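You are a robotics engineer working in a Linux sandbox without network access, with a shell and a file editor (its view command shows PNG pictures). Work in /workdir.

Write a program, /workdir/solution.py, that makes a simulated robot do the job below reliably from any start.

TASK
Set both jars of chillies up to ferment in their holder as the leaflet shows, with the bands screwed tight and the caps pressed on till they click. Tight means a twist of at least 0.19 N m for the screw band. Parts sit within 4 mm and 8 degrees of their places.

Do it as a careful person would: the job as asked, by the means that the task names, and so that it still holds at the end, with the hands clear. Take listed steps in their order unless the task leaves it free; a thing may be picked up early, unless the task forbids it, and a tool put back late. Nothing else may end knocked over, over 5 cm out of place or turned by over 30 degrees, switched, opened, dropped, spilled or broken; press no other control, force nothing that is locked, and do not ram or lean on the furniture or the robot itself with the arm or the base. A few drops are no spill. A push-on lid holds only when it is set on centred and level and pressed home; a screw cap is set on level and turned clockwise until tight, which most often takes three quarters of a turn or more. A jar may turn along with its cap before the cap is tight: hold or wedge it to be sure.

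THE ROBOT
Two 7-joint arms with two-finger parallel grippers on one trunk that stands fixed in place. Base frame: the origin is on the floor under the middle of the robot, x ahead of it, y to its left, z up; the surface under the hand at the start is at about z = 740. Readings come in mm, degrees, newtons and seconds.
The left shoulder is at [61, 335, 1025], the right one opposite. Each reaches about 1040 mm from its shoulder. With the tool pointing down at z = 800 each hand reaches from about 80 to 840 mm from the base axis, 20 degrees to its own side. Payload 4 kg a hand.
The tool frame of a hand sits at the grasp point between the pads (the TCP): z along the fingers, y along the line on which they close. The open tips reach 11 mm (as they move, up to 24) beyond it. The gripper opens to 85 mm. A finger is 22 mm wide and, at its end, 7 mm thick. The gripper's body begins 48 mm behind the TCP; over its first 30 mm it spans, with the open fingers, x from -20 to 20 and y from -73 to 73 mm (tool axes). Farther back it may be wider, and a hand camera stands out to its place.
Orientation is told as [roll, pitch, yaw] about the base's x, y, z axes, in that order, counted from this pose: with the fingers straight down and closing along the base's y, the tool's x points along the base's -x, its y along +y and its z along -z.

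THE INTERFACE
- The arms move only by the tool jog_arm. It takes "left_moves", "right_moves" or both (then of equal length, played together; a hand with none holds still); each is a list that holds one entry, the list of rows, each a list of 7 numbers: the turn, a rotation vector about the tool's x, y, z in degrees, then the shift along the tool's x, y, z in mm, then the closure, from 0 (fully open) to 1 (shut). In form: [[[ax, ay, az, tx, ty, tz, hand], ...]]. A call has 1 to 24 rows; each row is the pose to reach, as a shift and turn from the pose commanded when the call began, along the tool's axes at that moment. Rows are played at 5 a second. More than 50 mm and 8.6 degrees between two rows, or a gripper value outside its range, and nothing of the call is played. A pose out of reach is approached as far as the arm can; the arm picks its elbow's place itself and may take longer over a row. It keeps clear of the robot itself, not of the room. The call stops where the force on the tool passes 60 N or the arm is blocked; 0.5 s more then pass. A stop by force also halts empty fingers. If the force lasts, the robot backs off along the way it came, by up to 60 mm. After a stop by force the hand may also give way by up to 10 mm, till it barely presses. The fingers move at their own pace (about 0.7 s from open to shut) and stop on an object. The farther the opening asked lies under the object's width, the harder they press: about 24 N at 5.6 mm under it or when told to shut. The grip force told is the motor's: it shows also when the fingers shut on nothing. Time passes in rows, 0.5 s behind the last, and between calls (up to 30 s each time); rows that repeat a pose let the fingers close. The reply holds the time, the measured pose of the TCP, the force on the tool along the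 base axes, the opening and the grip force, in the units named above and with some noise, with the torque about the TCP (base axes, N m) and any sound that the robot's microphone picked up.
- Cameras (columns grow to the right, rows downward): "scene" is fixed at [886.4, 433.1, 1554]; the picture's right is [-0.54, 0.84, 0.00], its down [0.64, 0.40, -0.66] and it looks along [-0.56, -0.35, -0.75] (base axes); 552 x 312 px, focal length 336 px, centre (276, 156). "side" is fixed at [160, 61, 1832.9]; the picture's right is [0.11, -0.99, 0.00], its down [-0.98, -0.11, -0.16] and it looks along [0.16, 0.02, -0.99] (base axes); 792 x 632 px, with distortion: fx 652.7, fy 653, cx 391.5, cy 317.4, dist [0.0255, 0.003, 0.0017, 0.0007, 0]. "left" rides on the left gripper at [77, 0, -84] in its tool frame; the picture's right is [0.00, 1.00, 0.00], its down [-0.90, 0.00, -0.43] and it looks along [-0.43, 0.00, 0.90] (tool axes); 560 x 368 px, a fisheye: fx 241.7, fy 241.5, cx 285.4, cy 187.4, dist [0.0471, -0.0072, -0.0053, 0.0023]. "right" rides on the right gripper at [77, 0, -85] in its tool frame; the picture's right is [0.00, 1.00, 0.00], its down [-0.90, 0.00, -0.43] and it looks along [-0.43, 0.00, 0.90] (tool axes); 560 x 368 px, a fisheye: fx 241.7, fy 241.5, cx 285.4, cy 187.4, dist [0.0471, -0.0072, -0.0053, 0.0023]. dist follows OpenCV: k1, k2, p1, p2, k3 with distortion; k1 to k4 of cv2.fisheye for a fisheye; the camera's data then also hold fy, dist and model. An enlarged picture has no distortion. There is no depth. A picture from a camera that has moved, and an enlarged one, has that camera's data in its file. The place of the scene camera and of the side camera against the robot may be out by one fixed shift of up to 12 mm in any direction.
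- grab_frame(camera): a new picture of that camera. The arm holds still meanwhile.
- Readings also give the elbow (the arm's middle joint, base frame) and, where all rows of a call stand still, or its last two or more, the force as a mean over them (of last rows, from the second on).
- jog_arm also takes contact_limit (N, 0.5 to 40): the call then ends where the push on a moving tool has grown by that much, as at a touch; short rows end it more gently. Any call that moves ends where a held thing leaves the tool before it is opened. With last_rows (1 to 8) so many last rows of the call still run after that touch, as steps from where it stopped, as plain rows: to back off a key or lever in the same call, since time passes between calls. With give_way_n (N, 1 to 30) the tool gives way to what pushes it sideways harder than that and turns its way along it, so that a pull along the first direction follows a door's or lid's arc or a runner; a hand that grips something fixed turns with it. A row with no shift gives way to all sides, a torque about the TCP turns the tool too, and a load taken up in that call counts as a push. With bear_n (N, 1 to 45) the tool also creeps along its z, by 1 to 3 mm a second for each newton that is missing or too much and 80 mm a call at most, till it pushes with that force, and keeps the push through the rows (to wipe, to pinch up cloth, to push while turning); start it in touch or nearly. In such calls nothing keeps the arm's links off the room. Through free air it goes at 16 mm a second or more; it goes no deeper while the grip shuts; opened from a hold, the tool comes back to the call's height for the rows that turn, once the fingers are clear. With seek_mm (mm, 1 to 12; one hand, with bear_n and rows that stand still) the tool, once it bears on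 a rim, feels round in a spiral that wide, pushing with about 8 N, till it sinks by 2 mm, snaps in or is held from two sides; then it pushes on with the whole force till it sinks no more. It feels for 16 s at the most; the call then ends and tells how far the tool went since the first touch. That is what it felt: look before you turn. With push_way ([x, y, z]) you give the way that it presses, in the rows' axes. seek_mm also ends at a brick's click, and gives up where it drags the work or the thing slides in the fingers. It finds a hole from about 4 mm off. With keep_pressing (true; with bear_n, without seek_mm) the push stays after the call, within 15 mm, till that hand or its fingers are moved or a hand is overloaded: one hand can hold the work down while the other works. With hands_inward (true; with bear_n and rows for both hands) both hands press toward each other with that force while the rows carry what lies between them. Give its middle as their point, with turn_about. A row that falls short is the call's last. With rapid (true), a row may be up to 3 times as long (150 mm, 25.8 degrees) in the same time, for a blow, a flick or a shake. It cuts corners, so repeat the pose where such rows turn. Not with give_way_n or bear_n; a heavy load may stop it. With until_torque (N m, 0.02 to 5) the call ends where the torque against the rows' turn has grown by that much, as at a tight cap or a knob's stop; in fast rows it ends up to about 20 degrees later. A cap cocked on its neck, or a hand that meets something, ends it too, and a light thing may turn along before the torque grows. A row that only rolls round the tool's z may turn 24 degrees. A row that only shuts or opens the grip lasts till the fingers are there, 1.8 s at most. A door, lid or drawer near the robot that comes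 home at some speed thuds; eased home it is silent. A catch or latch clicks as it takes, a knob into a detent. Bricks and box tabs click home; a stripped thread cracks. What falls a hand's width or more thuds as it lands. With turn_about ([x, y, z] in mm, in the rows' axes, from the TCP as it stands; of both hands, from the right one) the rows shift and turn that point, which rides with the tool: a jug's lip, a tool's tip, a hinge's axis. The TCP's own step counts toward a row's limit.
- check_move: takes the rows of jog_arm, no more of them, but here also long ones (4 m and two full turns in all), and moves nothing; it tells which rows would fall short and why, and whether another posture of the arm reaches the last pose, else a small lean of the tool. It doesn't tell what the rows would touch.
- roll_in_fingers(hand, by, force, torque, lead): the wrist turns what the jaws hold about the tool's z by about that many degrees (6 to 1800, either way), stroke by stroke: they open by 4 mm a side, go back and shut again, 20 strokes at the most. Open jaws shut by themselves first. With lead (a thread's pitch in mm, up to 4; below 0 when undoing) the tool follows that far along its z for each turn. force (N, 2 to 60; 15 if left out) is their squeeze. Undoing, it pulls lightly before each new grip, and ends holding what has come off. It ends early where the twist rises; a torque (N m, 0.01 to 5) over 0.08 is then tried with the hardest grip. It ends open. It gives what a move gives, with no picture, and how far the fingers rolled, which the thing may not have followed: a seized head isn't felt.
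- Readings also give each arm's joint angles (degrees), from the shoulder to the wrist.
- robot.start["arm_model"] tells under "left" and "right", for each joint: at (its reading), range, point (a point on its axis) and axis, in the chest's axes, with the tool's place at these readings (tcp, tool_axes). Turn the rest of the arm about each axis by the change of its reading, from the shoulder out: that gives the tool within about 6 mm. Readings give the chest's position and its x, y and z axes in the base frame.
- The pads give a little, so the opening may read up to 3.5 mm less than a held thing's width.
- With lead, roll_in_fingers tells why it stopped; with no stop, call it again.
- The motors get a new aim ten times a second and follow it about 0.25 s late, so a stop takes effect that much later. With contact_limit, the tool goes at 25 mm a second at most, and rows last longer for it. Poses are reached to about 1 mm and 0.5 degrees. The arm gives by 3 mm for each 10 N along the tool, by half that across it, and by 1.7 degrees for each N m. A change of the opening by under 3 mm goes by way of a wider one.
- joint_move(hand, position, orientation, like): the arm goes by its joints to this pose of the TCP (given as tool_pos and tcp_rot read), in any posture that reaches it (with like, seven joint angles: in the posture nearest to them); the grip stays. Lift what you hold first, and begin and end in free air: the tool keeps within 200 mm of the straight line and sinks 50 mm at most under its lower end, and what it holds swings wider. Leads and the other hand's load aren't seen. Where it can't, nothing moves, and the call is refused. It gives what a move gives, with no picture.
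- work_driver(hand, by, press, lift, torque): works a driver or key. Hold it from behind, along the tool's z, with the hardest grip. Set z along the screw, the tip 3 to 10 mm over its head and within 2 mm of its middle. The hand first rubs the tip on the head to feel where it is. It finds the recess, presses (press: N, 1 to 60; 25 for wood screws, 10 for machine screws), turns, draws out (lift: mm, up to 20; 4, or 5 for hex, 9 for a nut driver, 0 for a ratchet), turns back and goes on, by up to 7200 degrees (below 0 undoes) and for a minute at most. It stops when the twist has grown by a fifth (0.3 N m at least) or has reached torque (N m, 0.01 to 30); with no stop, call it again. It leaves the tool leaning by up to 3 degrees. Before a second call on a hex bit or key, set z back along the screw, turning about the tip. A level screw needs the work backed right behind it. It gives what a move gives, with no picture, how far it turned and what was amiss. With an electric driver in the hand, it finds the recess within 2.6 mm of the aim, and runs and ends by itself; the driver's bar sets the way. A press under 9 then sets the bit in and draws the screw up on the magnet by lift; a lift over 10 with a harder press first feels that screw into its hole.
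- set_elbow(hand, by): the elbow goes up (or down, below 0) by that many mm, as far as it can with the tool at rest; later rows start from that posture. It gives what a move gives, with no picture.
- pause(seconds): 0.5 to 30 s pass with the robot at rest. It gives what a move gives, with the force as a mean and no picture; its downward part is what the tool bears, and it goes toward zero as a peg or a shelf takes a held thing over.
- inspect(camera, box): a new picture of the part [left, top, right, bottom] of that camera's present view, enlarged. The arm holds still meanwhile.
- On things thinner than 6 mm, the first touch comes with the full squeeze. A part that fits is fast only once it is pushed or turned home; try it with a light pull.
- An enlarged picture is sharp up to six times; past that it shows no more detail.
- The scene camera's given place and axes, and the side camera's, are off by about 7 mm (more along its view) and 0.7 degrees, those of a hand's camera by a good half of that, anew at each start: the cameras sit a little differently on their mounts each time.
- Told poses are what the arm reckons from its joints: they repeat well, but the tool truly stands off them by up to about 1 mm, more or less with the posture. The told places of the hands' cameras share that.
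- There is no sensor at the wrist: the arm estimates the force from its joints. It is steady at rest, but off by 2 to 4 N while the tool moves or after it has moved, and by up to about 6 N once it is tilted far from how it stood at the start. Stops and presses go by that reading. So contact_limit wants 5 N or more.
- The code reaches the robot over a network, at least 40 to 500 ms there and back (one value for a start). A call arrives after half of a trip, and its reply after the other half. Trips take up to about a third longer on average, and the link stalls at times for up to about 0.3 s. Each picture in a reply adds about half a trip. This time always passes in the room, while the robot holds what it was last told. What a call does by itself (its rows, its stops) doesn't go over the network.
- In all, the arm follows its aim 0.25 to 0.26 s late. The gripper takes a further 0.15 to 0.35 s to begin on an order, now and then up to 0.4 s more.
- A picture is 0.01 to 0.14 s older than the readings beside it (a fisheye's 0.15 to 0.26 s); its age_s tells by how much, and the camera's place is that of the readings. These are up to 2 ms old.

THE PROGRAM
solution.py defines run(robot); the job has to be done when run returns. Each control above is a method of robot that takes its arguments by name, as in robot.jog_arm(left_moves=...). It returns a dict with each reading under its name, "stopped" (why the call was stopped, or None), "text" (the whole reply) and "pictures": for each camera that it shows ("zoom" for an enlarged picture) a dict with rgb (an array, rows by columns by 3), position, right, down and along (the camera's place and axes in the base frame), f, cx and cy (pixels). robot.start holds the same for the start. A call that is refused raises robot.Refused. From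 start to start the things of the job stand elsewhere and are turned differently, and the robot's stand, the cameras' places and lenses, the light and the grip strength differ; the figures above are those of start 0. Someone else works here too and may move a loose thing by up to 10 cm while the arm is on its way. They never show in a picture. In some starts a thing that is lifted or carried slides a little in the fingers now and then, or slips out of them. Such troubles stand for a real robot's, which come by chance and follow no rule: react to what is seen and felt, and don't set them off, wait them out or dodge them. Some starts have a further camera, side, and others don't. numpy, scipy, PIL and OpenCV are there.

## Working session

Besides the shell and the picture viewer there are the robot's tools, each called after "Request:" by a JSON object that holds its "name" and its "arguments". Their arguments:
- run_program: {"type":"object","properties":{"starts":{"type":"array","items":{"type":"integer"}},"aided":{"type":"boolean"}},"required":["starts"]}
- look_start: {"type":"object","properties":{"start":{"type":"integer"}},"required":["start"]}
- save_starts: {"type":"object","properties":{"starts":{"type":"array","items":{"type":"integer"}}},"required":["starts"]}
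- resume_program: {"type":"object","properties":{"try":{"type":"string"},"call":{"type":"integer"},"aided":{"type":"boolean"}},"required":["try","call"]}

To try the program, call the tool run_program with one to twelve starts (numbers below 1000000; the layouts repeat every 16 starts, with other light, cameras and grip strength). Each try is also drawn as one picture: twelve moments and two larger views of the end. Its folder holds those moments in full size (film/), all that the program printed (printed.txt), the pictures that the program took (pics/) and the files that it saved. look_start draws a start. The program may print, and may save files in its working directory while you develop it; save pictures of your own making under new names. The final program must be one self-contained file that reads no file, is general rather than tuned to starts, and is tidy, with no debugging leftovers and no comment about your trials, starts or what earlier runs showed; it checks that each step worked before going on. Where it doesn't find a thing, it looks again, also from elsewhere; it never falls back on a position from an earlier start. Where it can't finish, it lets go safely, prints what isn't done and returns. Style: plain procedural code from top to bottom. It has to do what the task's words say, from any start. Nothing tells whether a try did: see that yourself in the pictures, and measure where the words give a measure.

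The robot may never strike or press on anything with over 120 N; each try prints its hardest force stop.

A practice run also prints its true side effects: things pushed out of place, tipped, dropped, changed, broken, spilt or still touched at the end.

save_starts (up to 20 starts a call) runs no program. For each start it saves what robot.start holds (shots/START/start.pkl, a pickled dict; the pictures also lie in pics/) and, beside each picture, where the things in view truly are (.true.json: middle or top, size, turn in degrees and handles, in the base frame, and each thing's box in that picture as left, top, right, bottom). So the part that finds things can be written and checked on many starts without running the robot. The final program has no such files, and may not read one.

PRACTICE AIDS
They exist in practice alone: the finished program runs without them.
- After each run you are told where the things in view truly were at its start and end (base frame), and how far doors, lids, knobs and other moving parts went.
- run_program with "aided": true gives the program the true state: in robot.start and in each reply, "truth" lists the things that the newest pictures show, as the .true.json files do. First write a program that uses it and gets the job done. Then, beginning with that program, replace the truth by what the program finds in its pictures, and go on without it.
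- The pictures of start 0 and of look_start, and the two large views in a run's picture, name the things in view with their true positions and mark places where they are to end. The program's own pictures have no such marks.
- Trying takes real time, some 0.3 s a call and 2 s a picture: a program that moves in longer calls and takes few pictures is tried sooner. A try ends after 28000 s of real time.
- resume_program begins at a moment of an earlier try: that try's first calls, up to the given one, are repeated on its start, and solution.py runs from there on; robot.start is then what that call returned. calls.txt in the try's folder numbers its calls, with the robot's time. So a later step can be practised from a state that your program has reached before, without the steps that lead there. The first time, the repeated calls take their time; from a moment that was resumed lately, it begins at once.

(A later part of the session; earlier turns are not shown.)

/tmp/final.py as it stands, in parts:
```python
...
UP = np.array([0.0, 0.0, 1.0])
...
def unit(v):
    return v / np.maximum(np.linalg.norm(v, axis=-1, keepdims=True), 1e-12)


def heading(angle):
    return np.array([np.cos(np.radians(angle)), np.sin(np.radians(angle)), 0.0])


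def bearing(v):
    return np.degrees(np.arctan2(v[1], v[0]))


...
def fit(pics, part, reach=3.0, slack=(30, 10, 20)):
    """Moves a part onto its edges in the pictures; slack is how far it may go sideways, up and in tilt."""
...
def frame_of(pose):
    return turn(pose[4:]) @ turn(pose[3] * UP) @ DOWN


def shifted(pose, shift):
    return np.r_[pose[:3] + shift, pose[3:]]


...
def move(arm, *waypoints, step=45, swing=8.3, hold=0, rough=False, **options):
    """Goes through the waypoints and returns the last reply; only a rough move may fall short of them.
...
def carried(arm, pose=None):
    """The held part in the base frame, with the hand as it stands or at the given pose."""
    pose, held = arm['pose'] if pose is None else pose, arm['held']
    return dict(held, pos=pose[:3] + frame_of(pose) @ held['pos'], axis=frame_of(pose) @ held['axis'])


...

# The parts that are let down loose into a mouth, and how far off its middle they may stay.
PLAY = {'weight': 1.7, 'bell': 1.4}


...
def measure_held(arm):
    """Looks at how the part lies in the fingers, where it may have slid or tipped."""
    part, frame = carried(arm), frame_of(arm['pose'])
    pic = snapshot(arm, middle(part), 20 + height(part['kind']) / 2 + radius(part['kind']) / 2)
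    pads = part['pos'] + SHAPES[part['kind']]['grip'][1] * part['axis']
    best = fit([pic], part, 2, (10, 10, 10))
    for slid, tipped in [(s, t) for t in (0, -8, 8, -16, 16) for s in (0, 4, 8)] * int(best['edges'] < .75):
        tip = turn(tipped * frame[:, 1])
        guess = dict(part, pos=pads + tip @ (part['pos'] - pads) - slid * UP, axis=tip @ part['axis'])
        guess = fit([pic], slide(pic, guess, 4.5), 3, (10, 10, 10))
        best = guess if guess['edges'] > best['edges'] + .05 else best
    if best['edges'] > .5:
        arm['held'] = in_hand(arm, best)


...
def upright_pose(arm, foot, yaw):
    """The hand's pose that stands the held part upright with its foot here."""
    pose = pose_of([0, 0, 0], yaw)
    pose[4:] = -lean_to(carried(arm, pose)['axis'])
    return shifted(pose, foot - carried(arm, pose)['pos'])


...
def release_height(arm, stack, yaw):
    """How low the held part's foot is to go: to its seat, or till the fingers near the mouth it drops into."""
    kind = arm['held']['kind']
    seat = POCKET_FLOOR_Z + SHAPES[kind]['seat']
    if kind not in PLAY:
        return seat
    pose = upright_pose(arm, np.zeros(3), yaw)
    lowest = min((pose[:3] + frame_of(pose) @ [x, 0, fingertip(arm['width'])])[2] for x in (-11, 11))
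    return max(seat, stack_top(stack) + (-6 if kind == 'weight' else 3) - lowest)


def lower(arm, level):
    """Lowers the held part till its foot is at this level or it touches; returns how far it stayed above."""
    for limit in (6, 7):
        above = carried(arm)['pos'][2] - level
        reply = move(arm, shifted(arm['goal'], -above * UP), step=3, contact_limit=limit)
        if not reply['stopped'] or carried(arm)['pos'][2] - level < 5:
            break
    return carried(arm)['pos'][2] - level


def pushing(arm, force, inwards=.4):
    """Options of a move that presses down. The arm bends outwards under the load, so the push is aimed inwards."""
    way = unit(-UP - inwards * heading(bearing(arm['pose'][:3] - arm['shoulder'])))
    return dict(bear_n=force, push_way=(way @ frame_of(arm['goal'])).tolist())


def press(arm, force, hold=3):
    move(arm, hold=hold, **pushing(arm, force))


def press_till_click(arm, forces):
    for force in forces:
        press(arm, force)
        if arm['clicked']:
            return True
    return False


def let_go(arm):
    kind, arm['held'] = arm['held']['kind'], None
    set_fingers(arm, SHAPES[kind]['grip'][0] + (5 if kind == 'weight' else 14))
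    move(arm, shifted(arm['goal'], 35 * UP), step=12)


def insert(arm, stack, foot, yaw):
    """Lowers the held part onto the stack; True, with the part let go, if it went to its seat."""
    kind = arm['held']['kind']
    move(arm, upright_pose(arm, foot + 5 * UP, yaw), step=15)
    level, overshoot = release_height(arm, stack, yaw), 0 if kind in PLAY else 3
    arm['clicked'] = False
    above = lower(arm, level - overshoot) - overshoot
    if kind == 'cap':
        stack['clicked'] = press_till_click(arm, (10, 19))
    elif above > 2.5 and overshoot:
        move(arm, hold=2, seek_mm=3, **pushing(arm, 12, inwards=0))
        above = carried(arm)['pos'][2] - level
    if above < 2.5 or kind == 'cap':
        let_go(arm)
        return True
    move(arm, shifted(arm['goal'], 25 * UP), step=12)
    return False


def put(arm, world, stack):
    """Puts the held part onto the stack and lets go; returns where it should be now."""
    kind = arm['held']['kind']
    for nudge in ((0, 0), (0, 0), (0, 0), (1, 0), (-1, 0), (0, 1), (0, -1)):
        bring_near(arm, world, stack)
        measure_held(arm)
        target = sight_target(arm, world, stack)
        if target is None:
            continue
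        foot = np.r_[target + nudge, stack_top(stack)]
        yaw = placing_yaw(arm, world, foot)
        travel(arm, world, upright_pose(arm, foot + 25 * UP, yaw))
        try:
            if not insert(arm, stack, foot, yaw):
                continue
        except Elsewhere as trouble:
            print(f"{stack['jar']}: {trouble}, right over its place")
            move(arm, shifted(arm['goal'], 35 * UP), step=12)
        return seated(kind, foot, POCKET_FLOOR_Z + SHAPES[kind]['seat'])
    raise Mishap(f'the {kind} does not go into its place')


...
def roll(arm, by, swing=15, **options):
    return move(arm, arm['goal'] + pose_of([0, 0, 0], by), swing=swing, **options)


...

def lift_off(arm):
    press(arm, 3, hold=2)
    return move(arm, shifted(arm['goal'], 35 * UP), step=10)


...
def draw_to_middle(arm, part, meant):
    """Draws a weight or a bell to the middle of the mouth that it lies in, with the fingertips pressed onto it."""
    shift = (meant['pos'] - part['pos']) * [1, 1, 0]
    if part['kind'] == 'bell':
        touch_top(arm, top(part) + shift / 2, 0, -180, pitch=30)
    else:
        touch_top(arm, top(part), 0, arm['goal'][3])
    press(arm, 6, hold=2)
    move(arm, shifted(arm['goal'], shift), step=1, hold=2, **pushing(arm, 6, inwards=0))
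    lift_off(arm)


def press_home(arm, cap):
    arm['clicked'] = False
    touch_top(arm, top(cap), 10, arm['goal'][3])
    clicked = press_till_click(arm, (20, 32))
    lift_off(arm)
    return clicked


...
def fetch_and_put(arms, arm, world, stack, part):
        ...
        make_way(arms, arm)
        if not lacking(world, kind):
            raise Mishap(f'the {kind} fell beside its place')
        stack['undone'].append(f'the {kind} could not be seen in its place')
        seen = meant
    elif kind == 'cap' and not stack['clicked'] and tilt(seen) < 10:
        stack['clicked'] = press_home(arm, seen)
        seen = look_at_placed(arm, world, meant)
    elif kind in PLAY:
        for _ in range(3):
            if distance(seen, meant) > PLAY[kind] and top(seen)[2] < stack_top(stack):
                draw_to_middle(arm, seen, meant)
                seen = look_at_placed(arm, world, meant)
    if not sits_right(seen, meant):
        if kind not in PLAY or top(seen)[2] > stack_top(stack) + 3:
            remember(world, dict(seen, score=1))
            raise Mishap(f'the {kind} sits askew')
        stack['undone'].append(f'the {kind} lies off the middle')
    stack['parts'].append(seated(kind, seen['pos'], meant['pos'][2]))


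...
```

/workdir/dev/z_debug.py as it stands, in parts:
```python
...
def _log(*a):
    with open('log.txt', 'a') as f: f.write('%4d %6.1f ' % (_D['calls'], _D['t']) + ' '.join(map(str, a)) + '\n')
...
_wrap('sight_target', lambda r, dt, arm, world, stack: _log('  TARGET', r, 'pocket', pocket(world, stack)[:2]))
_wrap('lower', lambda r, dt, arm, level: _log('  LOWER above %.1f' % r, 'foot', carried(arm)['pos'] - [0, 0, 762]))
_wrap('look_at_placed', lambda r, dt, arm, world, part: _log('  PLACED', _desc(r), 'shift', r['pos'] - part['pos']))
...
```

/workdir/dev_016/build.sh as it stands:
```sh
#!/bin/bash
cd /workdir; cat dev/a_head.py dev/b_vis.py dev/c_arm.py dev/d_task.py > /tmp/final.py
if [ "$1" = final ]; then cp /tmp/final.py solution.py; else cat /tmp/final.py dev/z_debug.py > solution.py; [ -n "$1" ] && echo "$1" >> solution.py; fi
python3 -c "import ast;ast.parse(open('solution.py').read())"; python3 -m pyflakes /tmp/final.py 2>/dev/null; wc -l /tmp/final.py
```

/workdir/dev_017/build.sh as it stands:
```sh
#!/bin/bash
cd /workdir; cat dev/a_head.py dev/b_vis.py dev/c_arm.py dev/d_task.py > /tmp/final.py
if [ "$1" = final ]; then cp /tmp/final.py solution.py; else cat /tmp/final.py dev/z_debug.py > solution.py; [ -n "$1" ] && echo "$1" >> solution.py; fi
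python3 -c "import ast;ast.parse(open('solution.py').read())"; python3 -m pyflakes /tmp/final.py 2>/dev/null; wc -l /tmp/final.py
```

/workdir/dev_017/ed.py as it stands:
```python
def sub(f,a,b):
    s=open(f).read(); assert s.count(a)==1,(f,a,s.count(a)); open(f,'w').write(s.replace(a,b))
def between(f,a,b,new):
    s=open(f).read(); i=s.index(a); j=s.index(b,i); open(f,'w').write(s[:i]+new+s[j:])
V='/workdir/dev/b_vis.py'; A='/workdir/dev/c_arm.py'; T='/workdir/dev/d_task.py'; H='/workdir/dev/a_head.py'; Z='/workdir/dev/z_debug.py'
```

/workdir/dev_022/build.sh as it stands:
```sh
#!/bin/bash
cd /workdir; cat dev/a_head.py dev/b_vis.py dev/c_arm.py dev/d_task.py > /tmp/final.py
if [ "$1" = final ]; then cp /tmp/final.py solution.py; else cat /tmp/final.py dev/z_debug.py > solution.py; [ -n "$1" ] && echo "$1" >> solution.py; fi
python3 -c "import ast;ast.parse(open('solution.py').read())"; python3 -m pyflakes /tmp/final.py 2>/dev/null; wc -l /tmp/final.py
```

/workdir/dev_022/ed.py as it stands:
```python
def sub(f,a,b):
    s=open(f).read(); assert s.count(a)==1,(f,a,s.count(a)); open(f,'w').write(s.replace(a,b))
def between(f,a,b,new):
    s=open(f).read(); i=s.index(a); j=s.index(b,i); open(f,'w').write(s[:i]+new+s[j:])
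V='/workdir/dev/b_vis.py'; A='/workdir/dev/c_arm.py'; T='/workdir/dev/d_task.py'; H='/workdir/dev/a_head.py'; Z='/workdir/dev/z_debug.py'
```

```bash
cd /workdir; python3 - <<'E'
exec(open('/workdir/dev/ed.py').read())
between(T,'def insert(','def put(arm','''def insert(arm, stack, foot, yaw):
    """Lowers the held part onto the stack; True, with the part let go, if it went to its seat."""
    kind = arm['held']['kind']
    move(arm, upright_pose(arm, foot + 5 * UP, yaw), step=15)
    level, leeway = release_height(arm, stack, yaw), 8 if kind == stack['jar'] else 2.5
    arm['clicked'] = False
    lower(arm, level if kind in LET_DOWN else level - 3)
    if kind == 'cap':
        stack['clicked'] = press_till_click(arm, (10, 19))
    elif kind not in LET_DOWN:
        for options in (dict(hold=9), dict(hold=2, seek_mm=3)):
            if carried(arm)['pos'][2] > level + leeway:
                move(arm, **options, **pushing(arm, 12))
    if kind == 'cap' or carried(arm)['pos'][2] < level + leeway:
        let_go(arm)
        return True
    move(arm, shifted(arm['goal'], 25 * UP), step=12)
    return False


''')
between(T,'def lower(','def press_till_click(','''def lower(arm, level):
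    """Lowers the held part till its foot is at this level or it touches."""
    for limit in (6, 7):
        reply = move(arm, shifted(arm['goal'], (level - carried(arm)['pos'][2]) * UP), step=3, contact_limit=limit)
        if not reply['stopped'] or carried(arm)['pos'][2] - level < 5:
            break


def pushing(arm, force, inwards=0.0):
    """Options of a move that presses down; aimed inwards, it makes up for the arm's bending outwards."""
    way = unit(-UP - inwards * heading(bearing(arm['pose'][:3] - arm['shoulder'])))
    return dict(bear_n=force, push_way=(way @ frame_of(arm['goal'])).tolist())


''')
sub(T,"        press(arm, force)\n        if arm['clicked']:","        move(arm, hold=3, **pushing(arm, force, .2))\n        if arm['clicked']:")
sub(T,'''def lift_off(arm):
    press(arm, 3, hold=2)
    return move(''','''def lift_off(arm, inwards):
    move(arm, hold=2, **pushing(arm, 3, inwards))
    move(''')
sub(T,'''        press(arm, force)
        reply = roll(arm, -by, swing=4, until_torque=twist, **pushing(arm, force))
        turned += yaw - arm['pose'][3]
        lift_off(arm)
''','''        move(arm, hold=3, **pushing(arm, force, .4))
        reply = roll(arm, -by, swing=4, until_torque=twist, **pushing(arm, force, .4))
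        turned += yaw - arm['pose'][3]
        lift_off(arm, .4)
''')
sub(T,'''    press(arm, 6, hold=2)
    move(arm, shifted(arm['goal'], shift), step=1, hold=2, **pushing(arm, 6, inwards=0))
    lift_off(arm)
''','''    move(arm, hold=2, **pushing(arm, 6))
    move(arm, shifted(arm['goal'], shift), step=1, hold=2, **pushing(arm, 6))
    lift_off(arm, 0)
''')
sub(T,'''    clicked = press_till_click(arm, (20, 32))
    lift_off(arm)
''','''    clicked = press_till_click(arm, (20, 32))
    lift_off(arm, .2)
''')
sub(T,'''# The parts that are let down loose into a mouth, and how far off its middle they may stay.
PLAY = {'weight': 1.7, 'bell': 1.4}
''','''# The parts that are let down loose into a mouth, and how far off its middle they may stay.
LET_DOWN, PLAY = ('weight', 'bell'), 1.5
''')
sub(T,"    if kind not in PLAY:\n","    if kind not in LET_DOWN:\n")
sub(T,"    elif kind in PLAY:\n","    elif kind in LET_DOWN:\n")
sub(T,"PLAY[kind]","PLAY")
sub(T,"if kind not in PLAY or","if kind not in LET_DOWN or")
sub(T,"    best = fit([pic], part, 2, (10, 10, 10))\n","    best = fit([pic], part, 2, (10, 3, 1.5))\n")
sub(Z,"_log('  LOWER above %.1f' % r, 'foot'","_log('  LOWER above %.1f' % (carried(arm)['pos'][2] - level), 'foot'")
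E
dev/build.sh final; grep -n "press(" /tmp/final.py; awk 'length>120 {print NR": "$0}' /tmp/final.py
```

```text
1560 /tmp/final.py
17: SURE_SCORES = {'red jar': .42, 'green jar': .42, 'weight': .68, 'lid': .7, 'band': .68, 'cup': .68, 'bell': .58, 'cap': .72}
277:     votes = contrast(sample(image, uv + step, cv2.BORDER_REPLICATE) - sample(image, uv - step, cv2.BORDER_REPLICATE), sense)
318:             x = np.linalg.solve(rows.T @ (w[:, None] * rows) + np.diag(stiffness), rows.T @ (w * gaps) - stiffness * strayed)
435:     return (np.abs((points - on_holder(holder, [0, 0, 0])) @ turn(holder[2] * UP))[..., :2] - HOLDER_HALF).max(-1) > margin
```

```bash
cd /workdir && ls && wc -l solution.py && awk 'length>120 {print FILENAME": "FNR": "$0}' dev/a_head.py dev/b_vis.py dev/c_arm.py dev/d_task.py; cat dev/build.sh; cat dev/ed.py
```

```text
dev
dev_013
dev_014
dev_016
dev_017
dev_022
pics
runs
shots
solution.py
start0
1560 solution.py
dev/a_head.py: 17: SURE_SCORES = {'red jar': .42, 'green jar': .42, 'weight': .68, 'lid': .7, 'band': .68, 'cup': .68, 'bell': .58, 'cap': .72}
dev/b_vis.py: 144:     votes = contrast(sample(image, uv + step, cv2.BORDER_REPLICATE) - sample(image, uv - step, cv2.BORDER_REPLICATE), sense)
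dev/b_vis.py: 185:             x = np.linalg.solve(rows.T @ (w[:, None] * rows) + np.diag(stiffness), rows.T @ (w * gaps) - stiffness * strayed)
dev/b_vis.py: 302:     return (np.abs((points - on_holder(holder, [0, 0, 0])) @ turn(holder[2] * UP))[..., :2] - HOLDER_HALF).max(-1) > margin
#!/bin/bash
cd /workdir; cat dev/a_head.py dev/b_vis.py dev/c_arm.py dev/d_task.py > /tmp/final.py
if [ "$1" = final ]; then cp /tmp/final.py solution.py; else cat /tmp/final.py dev/z_debug.py > solution.py; [ -n "$1" ] && echo "$1" >> solution.py; fi
python3 -c "import ast;ast.parse(open('solution.py').read())"; python3 -m pyflakes /tmp/final.py 2>/dev/null; wc -l /tmp/final.py
def sub(f,a,b):
    s=open(f).read(); assert s.count(a)==1,(f,a,s.count(a)); open(f,'w').write(s.replace(a,b))
def between(f,a,b,new):
    s=open(f).read(); i=s.index(a); j=s.index(b,i); open(f,'w').write(s[:i]+new+s[j:])
V='/workdir/dev/b_vis.py'; A='/workdir/dev/c_arm.py'; T='/workdir/dev/d_task.py'; H='/workdir/dev/a_head.py'; Z='/workdir/dev/z_debug.py'
```

```bash
cd /workdir && cat dev/a_head.py dev/b_vis.py | head -420
```

```text
"""Sets two jars of chillies up to ferment, as the leaflet shows.

All lengths are mm and all angles degrees, in the robot's base frame. Every part is a body of
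revolution: its pose is the centre of its foot (pos) and the direction from foot to top (axis).
"""
import cv2
import numpy as np
from scipy.optimize import least_squares
from scipy.spatial import cKDTree
from scipy.spatial.transform import Rotation

UP = np.array([0.0, 0.0, 1.0])
TABLE_Z, BOARD_Z, HOLDER_Z, POCKET_FLOOR_Z = 740.0, 750.0, 780.0, 762.0
HOLDER_HALF, POCKET_OFFSET, POCKET_RADIUS = (45.0, 105.0), 55.0, 30.0
# Scores of a fit: what will do for a part that is expected there, and what makes sure of one that is not.
GOOD_SCORE = .42
SURE_SCORES = {'red jar': .42, 'green jar': .42, 'weight': .68, 'lid': .7, 'band': .68, 'cup': .68, 'bell': .58, 'cap': .72}

# Colours as ranges of log(R/G), log(B/G) and brightness in a white-balanced picture.
COLOURS = {
    'blue': ((-.32, -.13), (.15, .35), (.15, 9)),
    'pale': ((-.11, .08), (-.14, .13), (.42, 9)),
    'black': ((-.16, .10), (-.10, .20), (0, .40)),
    'gold': ((-.10, .16), (-.70, -.28), (.25, 9)),
    'yellow': ((.03, .30), (-9, -.48), (.25, 9)),
    'orange': ((.23, .90), (-9, .02), (.25, 9)),
    'red': ((.35, 9), (-.45, .25), (.10, 9)),
    'green': ((-9, -.13), (-9, .05), (.08, 9)),
}

# profile: the outer contour (r, z); rings: circular edges (r, z); walls: cylinder sides (r, z0, z1);
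# solids: what hides edges (r0, r1, z0, z1); skin: (colour, r, z); spot: the telling face (colour, r0, r1, z);
# grip: the width there and the fingertips' height; seat: the height of its foot over the pocket's floor.
JAR = dict(profile=[(27, 0), (29.1, 3), (29.1, 80), (24.5, 100)], walls=[], solids=[(0, 29.1, 0, 70)],
           rings=[(29.2, 30), (29.2, 46), (25.5, 70), (21.5, 100)], colour_inside=[1, -1, 1, 1],
           grip=(58, 45), seat=0)
SHAPES = {
    'red jar': dict(JAR, tint='red tint', skin=[('red', 29.2, 38), ('red', 12, 70)], spot=('red', 0, 17, 78)),
    'green jar': dict(JAR, tint='green tint', skin=[('green', 29.2, 38), ('green', 12, 70)], spot=('green', 0, 17, 78)),
    'weight': dict(profile=[(19.1, 0), (20.5, 1.4), (20.5, 9), (7, 9), (7, 26)], walls=[(7, 9, 25)],
                   rings=[(20.5, 9), (20.5, 1.4), (6, 26), (7, 9)], solids=[(0, 20.5, 1.4, 9), (0, 7, 9, 25)],
                   skin=[('pale', 17, 9), ('pale', 3, 26)], spot=('pale', 0, 18, 9), grip=(14, 16), seat=70),
    'lid': dict(profile=[(21, 0), (24.4, 6), (24.4, 9), (10, 9), (10, 24)], walls=[(10, 9, 24)],
                rings=[(24.4, 9), (24.4, 6), (10, 24), (10, 9)], solids=[(0, 24.4, 6, 9), (0, 10, 9, 24)],
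                skin=[('pale', 20, 9), ('black', 6, 24)], spot=('black', 0, 9, 18), grip=(20, 12), seat=94),
    'grommet': dict(profile=[(10, 9), (10, 24)], walls=[(10, 9, 24)], rings=[(10, 24), (10, 9)],
                    solids=[(0, 10, 9, 24)], skin=[('black', 7, 24)]),
    'band': dict(profile=[(28.3, 0), (27.9, 16)], walls=[],
                 rings=[(27.85, 16), (19.8, 16), (28.3, 0)], solids=[(19.8, 27.9, 0, 16)],
                 skin=[('gold', 22.5, 16), ('gold', 25.5, 16)], spot=('gold', 21, 27, 16), grip=(56, 3), seat=96),
    'cup': dict(profile=[(4.7, 0), (4.7, 14), (11.7, 14), (16, 18.3), (16, 66)], walls=[(16, 18, 66), (4.7, 0, 12)],
                rings=[(15.9, 66), (14, 66), (4.05, 61), (16, 18.3), (11.7, 14), (4.6, 0)],
                solids=[(14, 16, 18.3, 66), (0, 11.7, 14, 18.3)],
                skin=[('pale', 15, 66), ('pale', 2, 61), ('pale', 4.7, 6)], spot=('ridge', 13.5, 16.5, 66),
                grip=(32, 44), seat=103),
    'bell': dict(profile=[(10.9, 0), (10.9, 36)], walls=[(10.9, 2, 33)],
                 rings=[(9.6, 36), (10.9, 1)], solids=[(0, 10.9, 1, 33), (0, 9.6, 0, 36)],
                 skin=[('yellow', 6, 36), ('yellow', 10.9, 26)], spot=('yellow', 0, 9, 28), grip=(22, 24), seat=130),
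    'cap': dict(profile=[(19.5, 0), (19, 12)], walls=[],
                rings=[(18.95, 12), (19.5, 0)], solids=[(0, 19, 0, 12)],
                skin=[('orange', 8, 12), ('orange', 16, 12)], spot=('orange', 0, 17, 12), grip=(39, 3), seat=160),
}
ON_EACH_JAR = ['weight', 'lid', 'band', 'cup', 'bell', 'cap']


class Mishap(Exception):
    """A step did not go as meant."""


class Elsewhere(Mishap):
    """A part has come to lie somewhere else, through no fault of the grasp that was chosen."""


# ---------------------------------------------------------------- geometry

def turn(vector):
    return Rotation.from_rotvec(vector, degrees=True).as_matrix()


def unit(v):
    return v / np.maximum(np.linalg.norm(v, axis=-1, keepdims=True), 1e-12)


def heading(angle):
    return np.array([np.cos(np.radians(angle)), np.sin(np.radians(angle)), 0.0])


def bearing(v):
    return np.degrees(np.arctan2(v[1], v[0]))


def angle_between(a, b):
    return np.degrees(np.arctan2(np.linalg.norm(np.cross(a, b)), np.dot(a, b)))


def lean_to(axis):
    """The rotation vector that tips the vertical onto this axis."""
    return unit(np.cross(UP, axis)) * angle_between(UP, axis)


def circle(r, z, n):
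    """Points on a circle about the z axis, and their tangents."""
    a = (np.arange(n) + .5) * 2 * np.pi / n
    return np.c_[r * np.cos(a), r * np.sin(a), np.full(n, z)], np.c_[-np.sin(a), np.cos(a), np.zeros(n)]


def height(kind):
    return SHAPES[kind]['profile'][-1][1]


def radius(kind):
    return max(r for r, _ in SHAPES[kind]['profile'])


def middle(part):
    return part['pos'] + part['axis'] * height(part['kind']) / 2


def top(part):
    return part['pos'] + part['axis'] * height(part['kind'])


def tilt(part):
    return angle_between(UP, part['axis'])


def surface(part):
    """Points all over the outside of a part."""
    profile = np.array(SHAPES[part['kind']]['profile'], float)
    rings = np.vstack([np.linspace(a, b, int(np.linalg.norm(b - a) / 7) + 2) for a, b in zip(profile, profile[1:])])
    return np.vstack([circle(r, z, 24)[0] for r, z in rings]) @ turn(lean_to(part['axis'])).T + part['pos']


# ---------------------------------------------------------------- pictures

def remounted(pic, mount):
    """The picture with its camera shifted and turned by the mounting error."""
    return {**pic, 'eye': pic['eye'] + mount[:3] @ pic['axes'], 'axes': turn(mount[3:6]) @ pic['axes']}


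def prepare(raw, white):
    """A white-balanced picture with its pinhole camera."""
    u, _, vt = np.linalg.svd(np.array([raw['right'], raw['down'], raw['along']]))
    image = cv2.GaussianBlur((raw['rgb'] / white).astype(np.float32), (0, 0), .8)
    smooth = cv2.GaussianBlur(image, (0, 0), .8) + .03
    tones = np.log(smooth[..., 0] / smooth[..., 1]), np.log(smooth[..., 2] / smooth[..., 1]), smooth.max(2) - .03
    return dict(image=image, tones=tones, eye=np.array(raw['position'], float), axes=u @ vt, f=raw['f'],
                centre=np.array([raw['cx'], raw['cy']]) - .5, clear=np.ones(image.shape[:2], np.float32), layers={})


def project(pic, points):
    c = (points - pic['eye']) @ pic['axes'].T
    return c[..., :2] / np.maximum(c[..., 2:], 1) * pic['f'] + pic['centre']


def hide(pic, points):
    """Masks what these points cover in the picture."""
    cv2.fillConvexPoly(pic['clear'], cv2.convexHull(project(pic, points).astype(np.int32)), 0)


def sample(image, uv, border=cv2.BORDER_CONSTANT):
    uv = uv.astype(np.float32)
    return cv2.remap(image, uv[..., 0], uv[..., 1], cv2.INTER_LINEAR, borderMode=border)


def unmasked(pic, points):
    return sample(pic['clear'], project(pic, points)[None])[0] > .99


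def layer(pic, name):
    """How much each pixel shows a colour, a thin bright line, or a jar's tint."""
    if name not in pic['layers']:
        red, blue, _ = pic['tones']
        if name == 'ridge':
            size = 2 * int(3 * pic['f'] / (pic['eye'][2] - HOLDER_Z)) + 1
            value = np.minimum(6 * cv2.morphologyEx(pic['image'].min(2), cv2.MORPH_TOPHAT, np.ones((size, size))), 1)
        elif name == 'red tint':
            value = np.clip(red - .3, 0, .5)
        elif name == 'green tint':
            value = np.clip(-red - .5 * np.maximum(blue, -.4) - .15, 0, .4)
        else:
            value = np.all([(t > low) & (t < high) for t, (low, high) in zip(pic['tones'], COLOURS[name])], 0)
        pic['layers'][name] = value.astype(np.float32)
    return pic['layers'][name]


def plan_grid(centre, half, step):
    x, y = np.meshgrid(*[c + np.arange(-h, h + 1, step) for c, h in zip(centre[:2], half)])
    return np.dstack([x, y, np.zeros_like(x)])


def from_above(pic, image, grid, z):
    """The image laid onto the level plane z."""
    return sample(image * pic['clear'], project(pic, grid + z * UP))


def across(pic, points, tangents):
    """Where outline points lie in the picture, with the directions along and across the outline."""
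    uv = project(pic, points)
    along = unit(project(pic, points + .1 * tangents) - uv)
    return uv, along, along[:, ::-1] * [1, -1]


def contrast(difference, sense):
    return np.linalg.norm(difference, axis=2) if sense is None else np.maximum(difference * sense[:, None], 0)


def find_edges(pic, points, tangents, image, sense, reach):
    """The best edge within reach (pixels) of each outline point: place, normal and weight."""
    uv, along, normal = across(pic, points, tangents)
    step = .5 if reach < 6 else 1.0
    s = np.arange(-reach - 1, reach + 1.01, step)
    line = uv[:, None] + s[:, None] * normal[:, None]
    profile = sum(sample(image, line + a * along[:, None], cv2.BORDER_REPLICATE) for a in (-1.5, 0, 1.5)) / 3
    g = 100 * contrast(profile[:, 2:] - profile[:, :-2], sense) / step
    s = s[1:-1]
    peak = g * (g >= np.roll(g, 1, 1)) * (g >= np.roll(g, -1, 1))
    k = 1 + np.argmax((np.sqrt(peak) * np.exp(-.7 * (s / reach) ** 2))[:, 1:-1], axis=1)
    i = np.arange(len(k))
    before, crest, after = g[i, k - 1], g[i, k], g[i, k + 1]
    shift = s[k] + step * np.clip(.5 * (before - after) / np.minimum(before - 2 * crest + after, -1e-6), -1, 1)
    weight = np.clip((peak[i, k] - 1) / 4, 0, 1) * unmasked(pic, points)
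    return uv + shift[:, None] * normal, normal, weight


# ---------------------------------------------------------------- fitting the parts

def in_sight(shape, points, eye):
    """Which points of a part its own body does not hide; all in the part's frame."""
    ray = points[:, None] + unit(eye - points)[:, None] * np.r_[np.arange(.8, 6, .6), np.arange(6, 70, 2)][:, None]
    r, z = np.hypot(ray[..., 0], ray[..., 1]), ray[..., 2]
    hidden = [((r > r0 + .1 * np.sign(r0 - .01)) & (r < r1 - .1) & (z > z0 + .1) & (z < z1 - .1)).any(1)
              for r0, r1, z0, z1 in shape['solids']]
    return ~np.any(hidden, 0)


def outline(pic, part):
    """The part's visible edges (points, tangents), the image that shows them, and their sense in it."""
    shape, frame = SHAPES[part['kind']], turn(lean_to(part['axis']))
    eye = (pic['eye'] - part['pos']) @ frame
    curves = [circle(r, z, max(16, int(2.4 * r))) for r, z in shape['rings']]
    aside = np.hypot(*eye[:2])
    for r, z0, z1 in shape['walls']:
        if aside > 1.05 * r:
            z = np.linspace(z0, z1, int((z1 - z0) / 2.6) + 2)[1:-1, None]
            for side in (-1, 1):
                way = bearing(eye) + side * np.degrees(np.arccos(r / aside))
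                curves.append((r * heading(way) + z * UP, UP + 0 * z))
    points, tangents = np.vstack([c[0] for c in curves]), np.vstack([c[1] for c in curves])
    keep, image, sense = in_sight(shape, points, eye), pic['image'], None
    if 'tint' in shape:
        # A jar shows its label from the front, and its chillies in full colour only through the mouth.
        r_chillies, r_mouth = (np.hypot(*(eye + (points - eye) * ((z - eye[2]) / (points[:, 2:] - eye[2])))[:, :2].T)
                               for z in (70, 100))
        facing = (unit(points[:, :2]) * unit(eye - points)[:, :2]).sum(1) > .06
        keep &= np.where(points[:, 2] < 50, facing, (r_chillies < 25.6) & (r_mouth < 21.6))
        image, sense = layer(pic, shape['tint']), np.repeat(shape['colour_inside'], [len(c[0]) for c in curves])[keep]
    return points[keep] @ frame.T + part['pos'], tangents[keep] @ frame.T, image, sense


def pixels_per_mm(pic, part):
    return pic['f'] / np.linalg.norm(pic['eye'] - middle(part))


def match(pic, part, reach):
    """The part's outline points and the edges found within reach (mm) of them."""
    curve, pixels = outline(pic, part), max(1.5, np.round(reach * pixels_per_mm(pic, part)))
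    return curve[0], pixels, *find_edges(pic, *curve, pixels)


def slide(pic, part, span):
    """The part shifted on the level, by up to span, to where its outline meets the most contrast."""
    points, tangents, image, sense = outline(pic, part)
    shifts = plan_grid((0, 0), (span, span), 1.5).reshape(-1, 3)
    uv = project(pic, points[:, None] + shifts)
    step = across(pic, points, tangents)[2][:, None] * 1.2 * pixels_per_mm(pic, part)
    votes = contrast(sample(image, uv + step, cv2.BORDER_REPLICATE) - sample(image, uv - step, cv2.BORDER_REPLICATE), sense)
    return dict(part, pos=part['pos'] + shifts[np.argmax((np.minimum(votes, .15) * sample(pic['clear'], uv)).sum(0))])


def rate(pic, part):
    """How well the picture shows the part's edges, and its colours, at this pose; each from 0 to 1."""
    shape, frame = SHAPES[part['kind']], turn(lean_to(part['axis']))
    points, reach, edges, _, weight = match(pic, part, .5)
    uv, shown = project(pic, points), unmasked(pic, points)
    if shown.mean() < .4:
        return 0.0, 0.0
    on_edge = np.sqrt(weight) * (np.linalg.norm(edges - uv, axis=1) < .75 * reach)
    colours = []
    for colour, r, z in shape['skin']:
        ring = circle(r, z, 32)[0]
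        points = ring @ frame.T + part['pos']
        keep = in_sight(shape, ring, (pic['eye'] - part['pos']) @ frame) & unmasked(pic, points)
        if keep.sum() > 4:
            colours.append(sample(layer(pic, colour), project(pic, points[keep])[None]).mean())
    return on_edge[shown].mean(), min(1, 1.25 * np.mean(colours or [0]))


def fit(pics, part, reach=3.0, slack=(30, 10, 20)):
    """Moves a part onto its edges in the pictures; slack is how far it may go sideways, up and in tilt."""
    first, part = part, dict(part)
    stiffness = np.square(3 / np.array([slack[0], slack[0], slack[1]] + [np.radians(slack[2])] * 3))
    for near in [r for r in (8, 5.5, 4, 3, 2, 1.3, .8, .5, .4) if r <= reach]:
        rows, gaps, weights, scales = [], [], [], []
        for pic in pics:
            points, pixels, edges, normal, weight = match(pic, part, near)
            c = (points - pic['eye']) @ pic['axes'].T
            pull = np.c_[normal, -(normal * c[:, :2]).sum(1) / c[:, 2]] * (pic['f'] / c[:, 2:]) @ pic['axes']
            rows.append(np.c_[pull, np.cross(points - part['pos'], pull)])
            gaps.append(((edges - project(pic, points)) * normal).sum(1))
            weights.append(weight)
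            scales.append(np.full(len(weight), max(.7, pixels / 3)))
        rows, gaps, weights, scales = (np.concatenate(a) for a in (rows, gaps, weights, scales))
        strayed = np.r_[part['pos'] - first['pos'], np.cross(first['axis'], part['axis'])]
        x = np.zeros(6)
        for _ in range(5):
            w = weights / (1 + ((rows @ x - gaps) / scales) ** 2) / scales ** 2
            x = np.linalg.solve(rows.T @ (w[:, None] * rows) + np.diag(stiffness), rows.T @ (w * gaps) - stiffness * strayed)
        part.update(pos=part['pos'] + x[:3], axis=turn(np.degrees(x[3:])) @ part['axis'])
    edges, colours = np.mean([rate(pic, part) for pic in pics], 0)
    return dict(part, edges=edges, colours=colours, score=edges * (.5 + .5 * colours))


def peaks(response, grid, allowed):
    """The places of the grid, best first, where the response is higher than all around."""
    crest = allowed & (response == cv2.dilate(response, np.ones((15, 15))))
    return grid[crest][np.argsort(-response[crest])]


def spots(pic, face, grid, allowed):
    """Places, best first, where the picture shows this face of a part."""
    colour, r0, r1, z = face
    step = grid[0, 1, 0] - grid[0, 0, 0]
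    r = np.hypot(*np.mgrid[-20:21, -20:21]) * step
    inside, around = (r >= r0) & (r <= r1), (r > r1 + 3) & (r < r1 + 8) | (r < r0 - 3)
    plane = from_above(pic, layer(pic, colour), grid, BOARD_Z - 3 + z)
    response = cv2.filter2D(plane, -1, inside / inside.sum() - around / around.sum())
    return peaks(response, grid, allowed & (response > .2))[:10] + (BOARD_Z - 3 + z) * UP


def ground(board, points):
    """The height of the board or the table under these points."""
    return np.where((points[..., :2] @ board[:, :2].T < board[:, 2]).all(-1), BOARD_Z, TABLE_Z)


def hover_gap(board, part):
    """How far the part floats above the ground; negative if it sinks in."""
    points = surface(part)
    return (points[:, 2] - ground(board - [0, 0, 3], points)).min()


def settled(board, part, eye):
    """The part moved along the line of sight until it rests on the ground."""
    ray = middle(part) - eye
    return dict(part, pos=part['pos'] - ray * hover_gap(board, part) / ray[2])


def resting_poses(board, kind, spot, lying):
    """The ways a part seen at this spot may rest: upright, tipped off the edge of the board, or lying."""
    axes = [heading(way) for way in range(0, 360, 30)] if lying else [UP]
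    if kind == 'bell':
        axes += [heading(way) for way in range(0, 180, 30)]
    elif kind != 'cup':
        outside = board[:, :2] @ spot[:2] - board[:, 2]
        ways = [np.r_[edge[:2], 0] for edge, d in zip(board, outside) if -15 < d < radius(kind) + 15]
        ways += [unit(sum(ways))] if len(ways) > 1 else []
        tilts = (11, 17) if 'jar' in kind else (13, 21, 29)
        axes += [unit(UP + way * np.tan(np.radians(t))) for way in ways for t in tilts]
    return [dict(kind=kind, pos=spot - axis * (SHAPES[kind]['spot'][3] if axis[2] else height(kind) / 2), axis=axis)
            for axis in axes]


def fit_on_ground(pic, world, guess):
    """The fit of a part that rests on the ground near the guess; it counts less if it floats, and not in the holder."""
    board, tipped = world['board'], tilt(guess) > 4
    part = settled(board, slide(pic, settled(board, guess, pic['eye']), 12), pic['eye'])
    part = fit([pic], part, 3, (30, 3, 8 if tipped else 3))
    part['score'] -= min(.15, .025 * max(0, abs(hover_gap(board, part)) - 2)) + .03 * tipped
    part['score'] *= off_holder(world['holder'], surface(part), -7).all()
    return part


def best_of(parts):
    return max(parts, key=lambda part: part['score'])


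def open_ground(world, grid):
    """Where loose parts can be: on or beside the board, but not on the holder or the leaflet."""
    board, leaflet = world['board'], world['leaflet']
    allowed = ((grid[..., :2] @ board[:, :2].T - board[:, 2]).max(-1) < 150) & off_holder(world['holder'], grid, 0)
    if leaflet:
        depth, across_it = grid @ heading(leaflet['way']), grid @ heading(leaflet['way'] + 90)
        allowed &= (depth < leaflet['foot']) | (across_it < leaflet['ends'][0]) | (across_it > leaflet['ends'][1])
    return allowed


def detect(pic, world, kind, grid, lying=False):
    """Whatever looks like a part of this kind on the ground; cups are sought either standing or lying."""
    face = ('pale', 0, 13, 16) if lying else SHAPES[kind]['spot']
    return [best_of([fit_on_ground(pic, world, guess) for guess in resting_poses(world['board'], kind, spot, lying)])
            for spot in spots(pic, face, grid, open_ground(world, grid))]


def distance(a, b):
    return np.linalg.norm((middle(a) - middle(b))[:2])


def overlap(a, b):
    return distance(a, b) < max(.7 * (radius(a['kind']) + radius(b['kind'])), 21)


def beside(points, part, margin):
    """Which points lie, seen from above, at least this far from the part."""
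    return cKDTree(surface(part)[:, :2]).query(points[..., :2], distance_upper_bound=margin)[0] > margin


# ---------------------------------------------------------------- holder, board and leaflet

def disc(size):
    return cv2.getStructuringElement(cv2.MORPH_ELLIPSE, (size, size))
```

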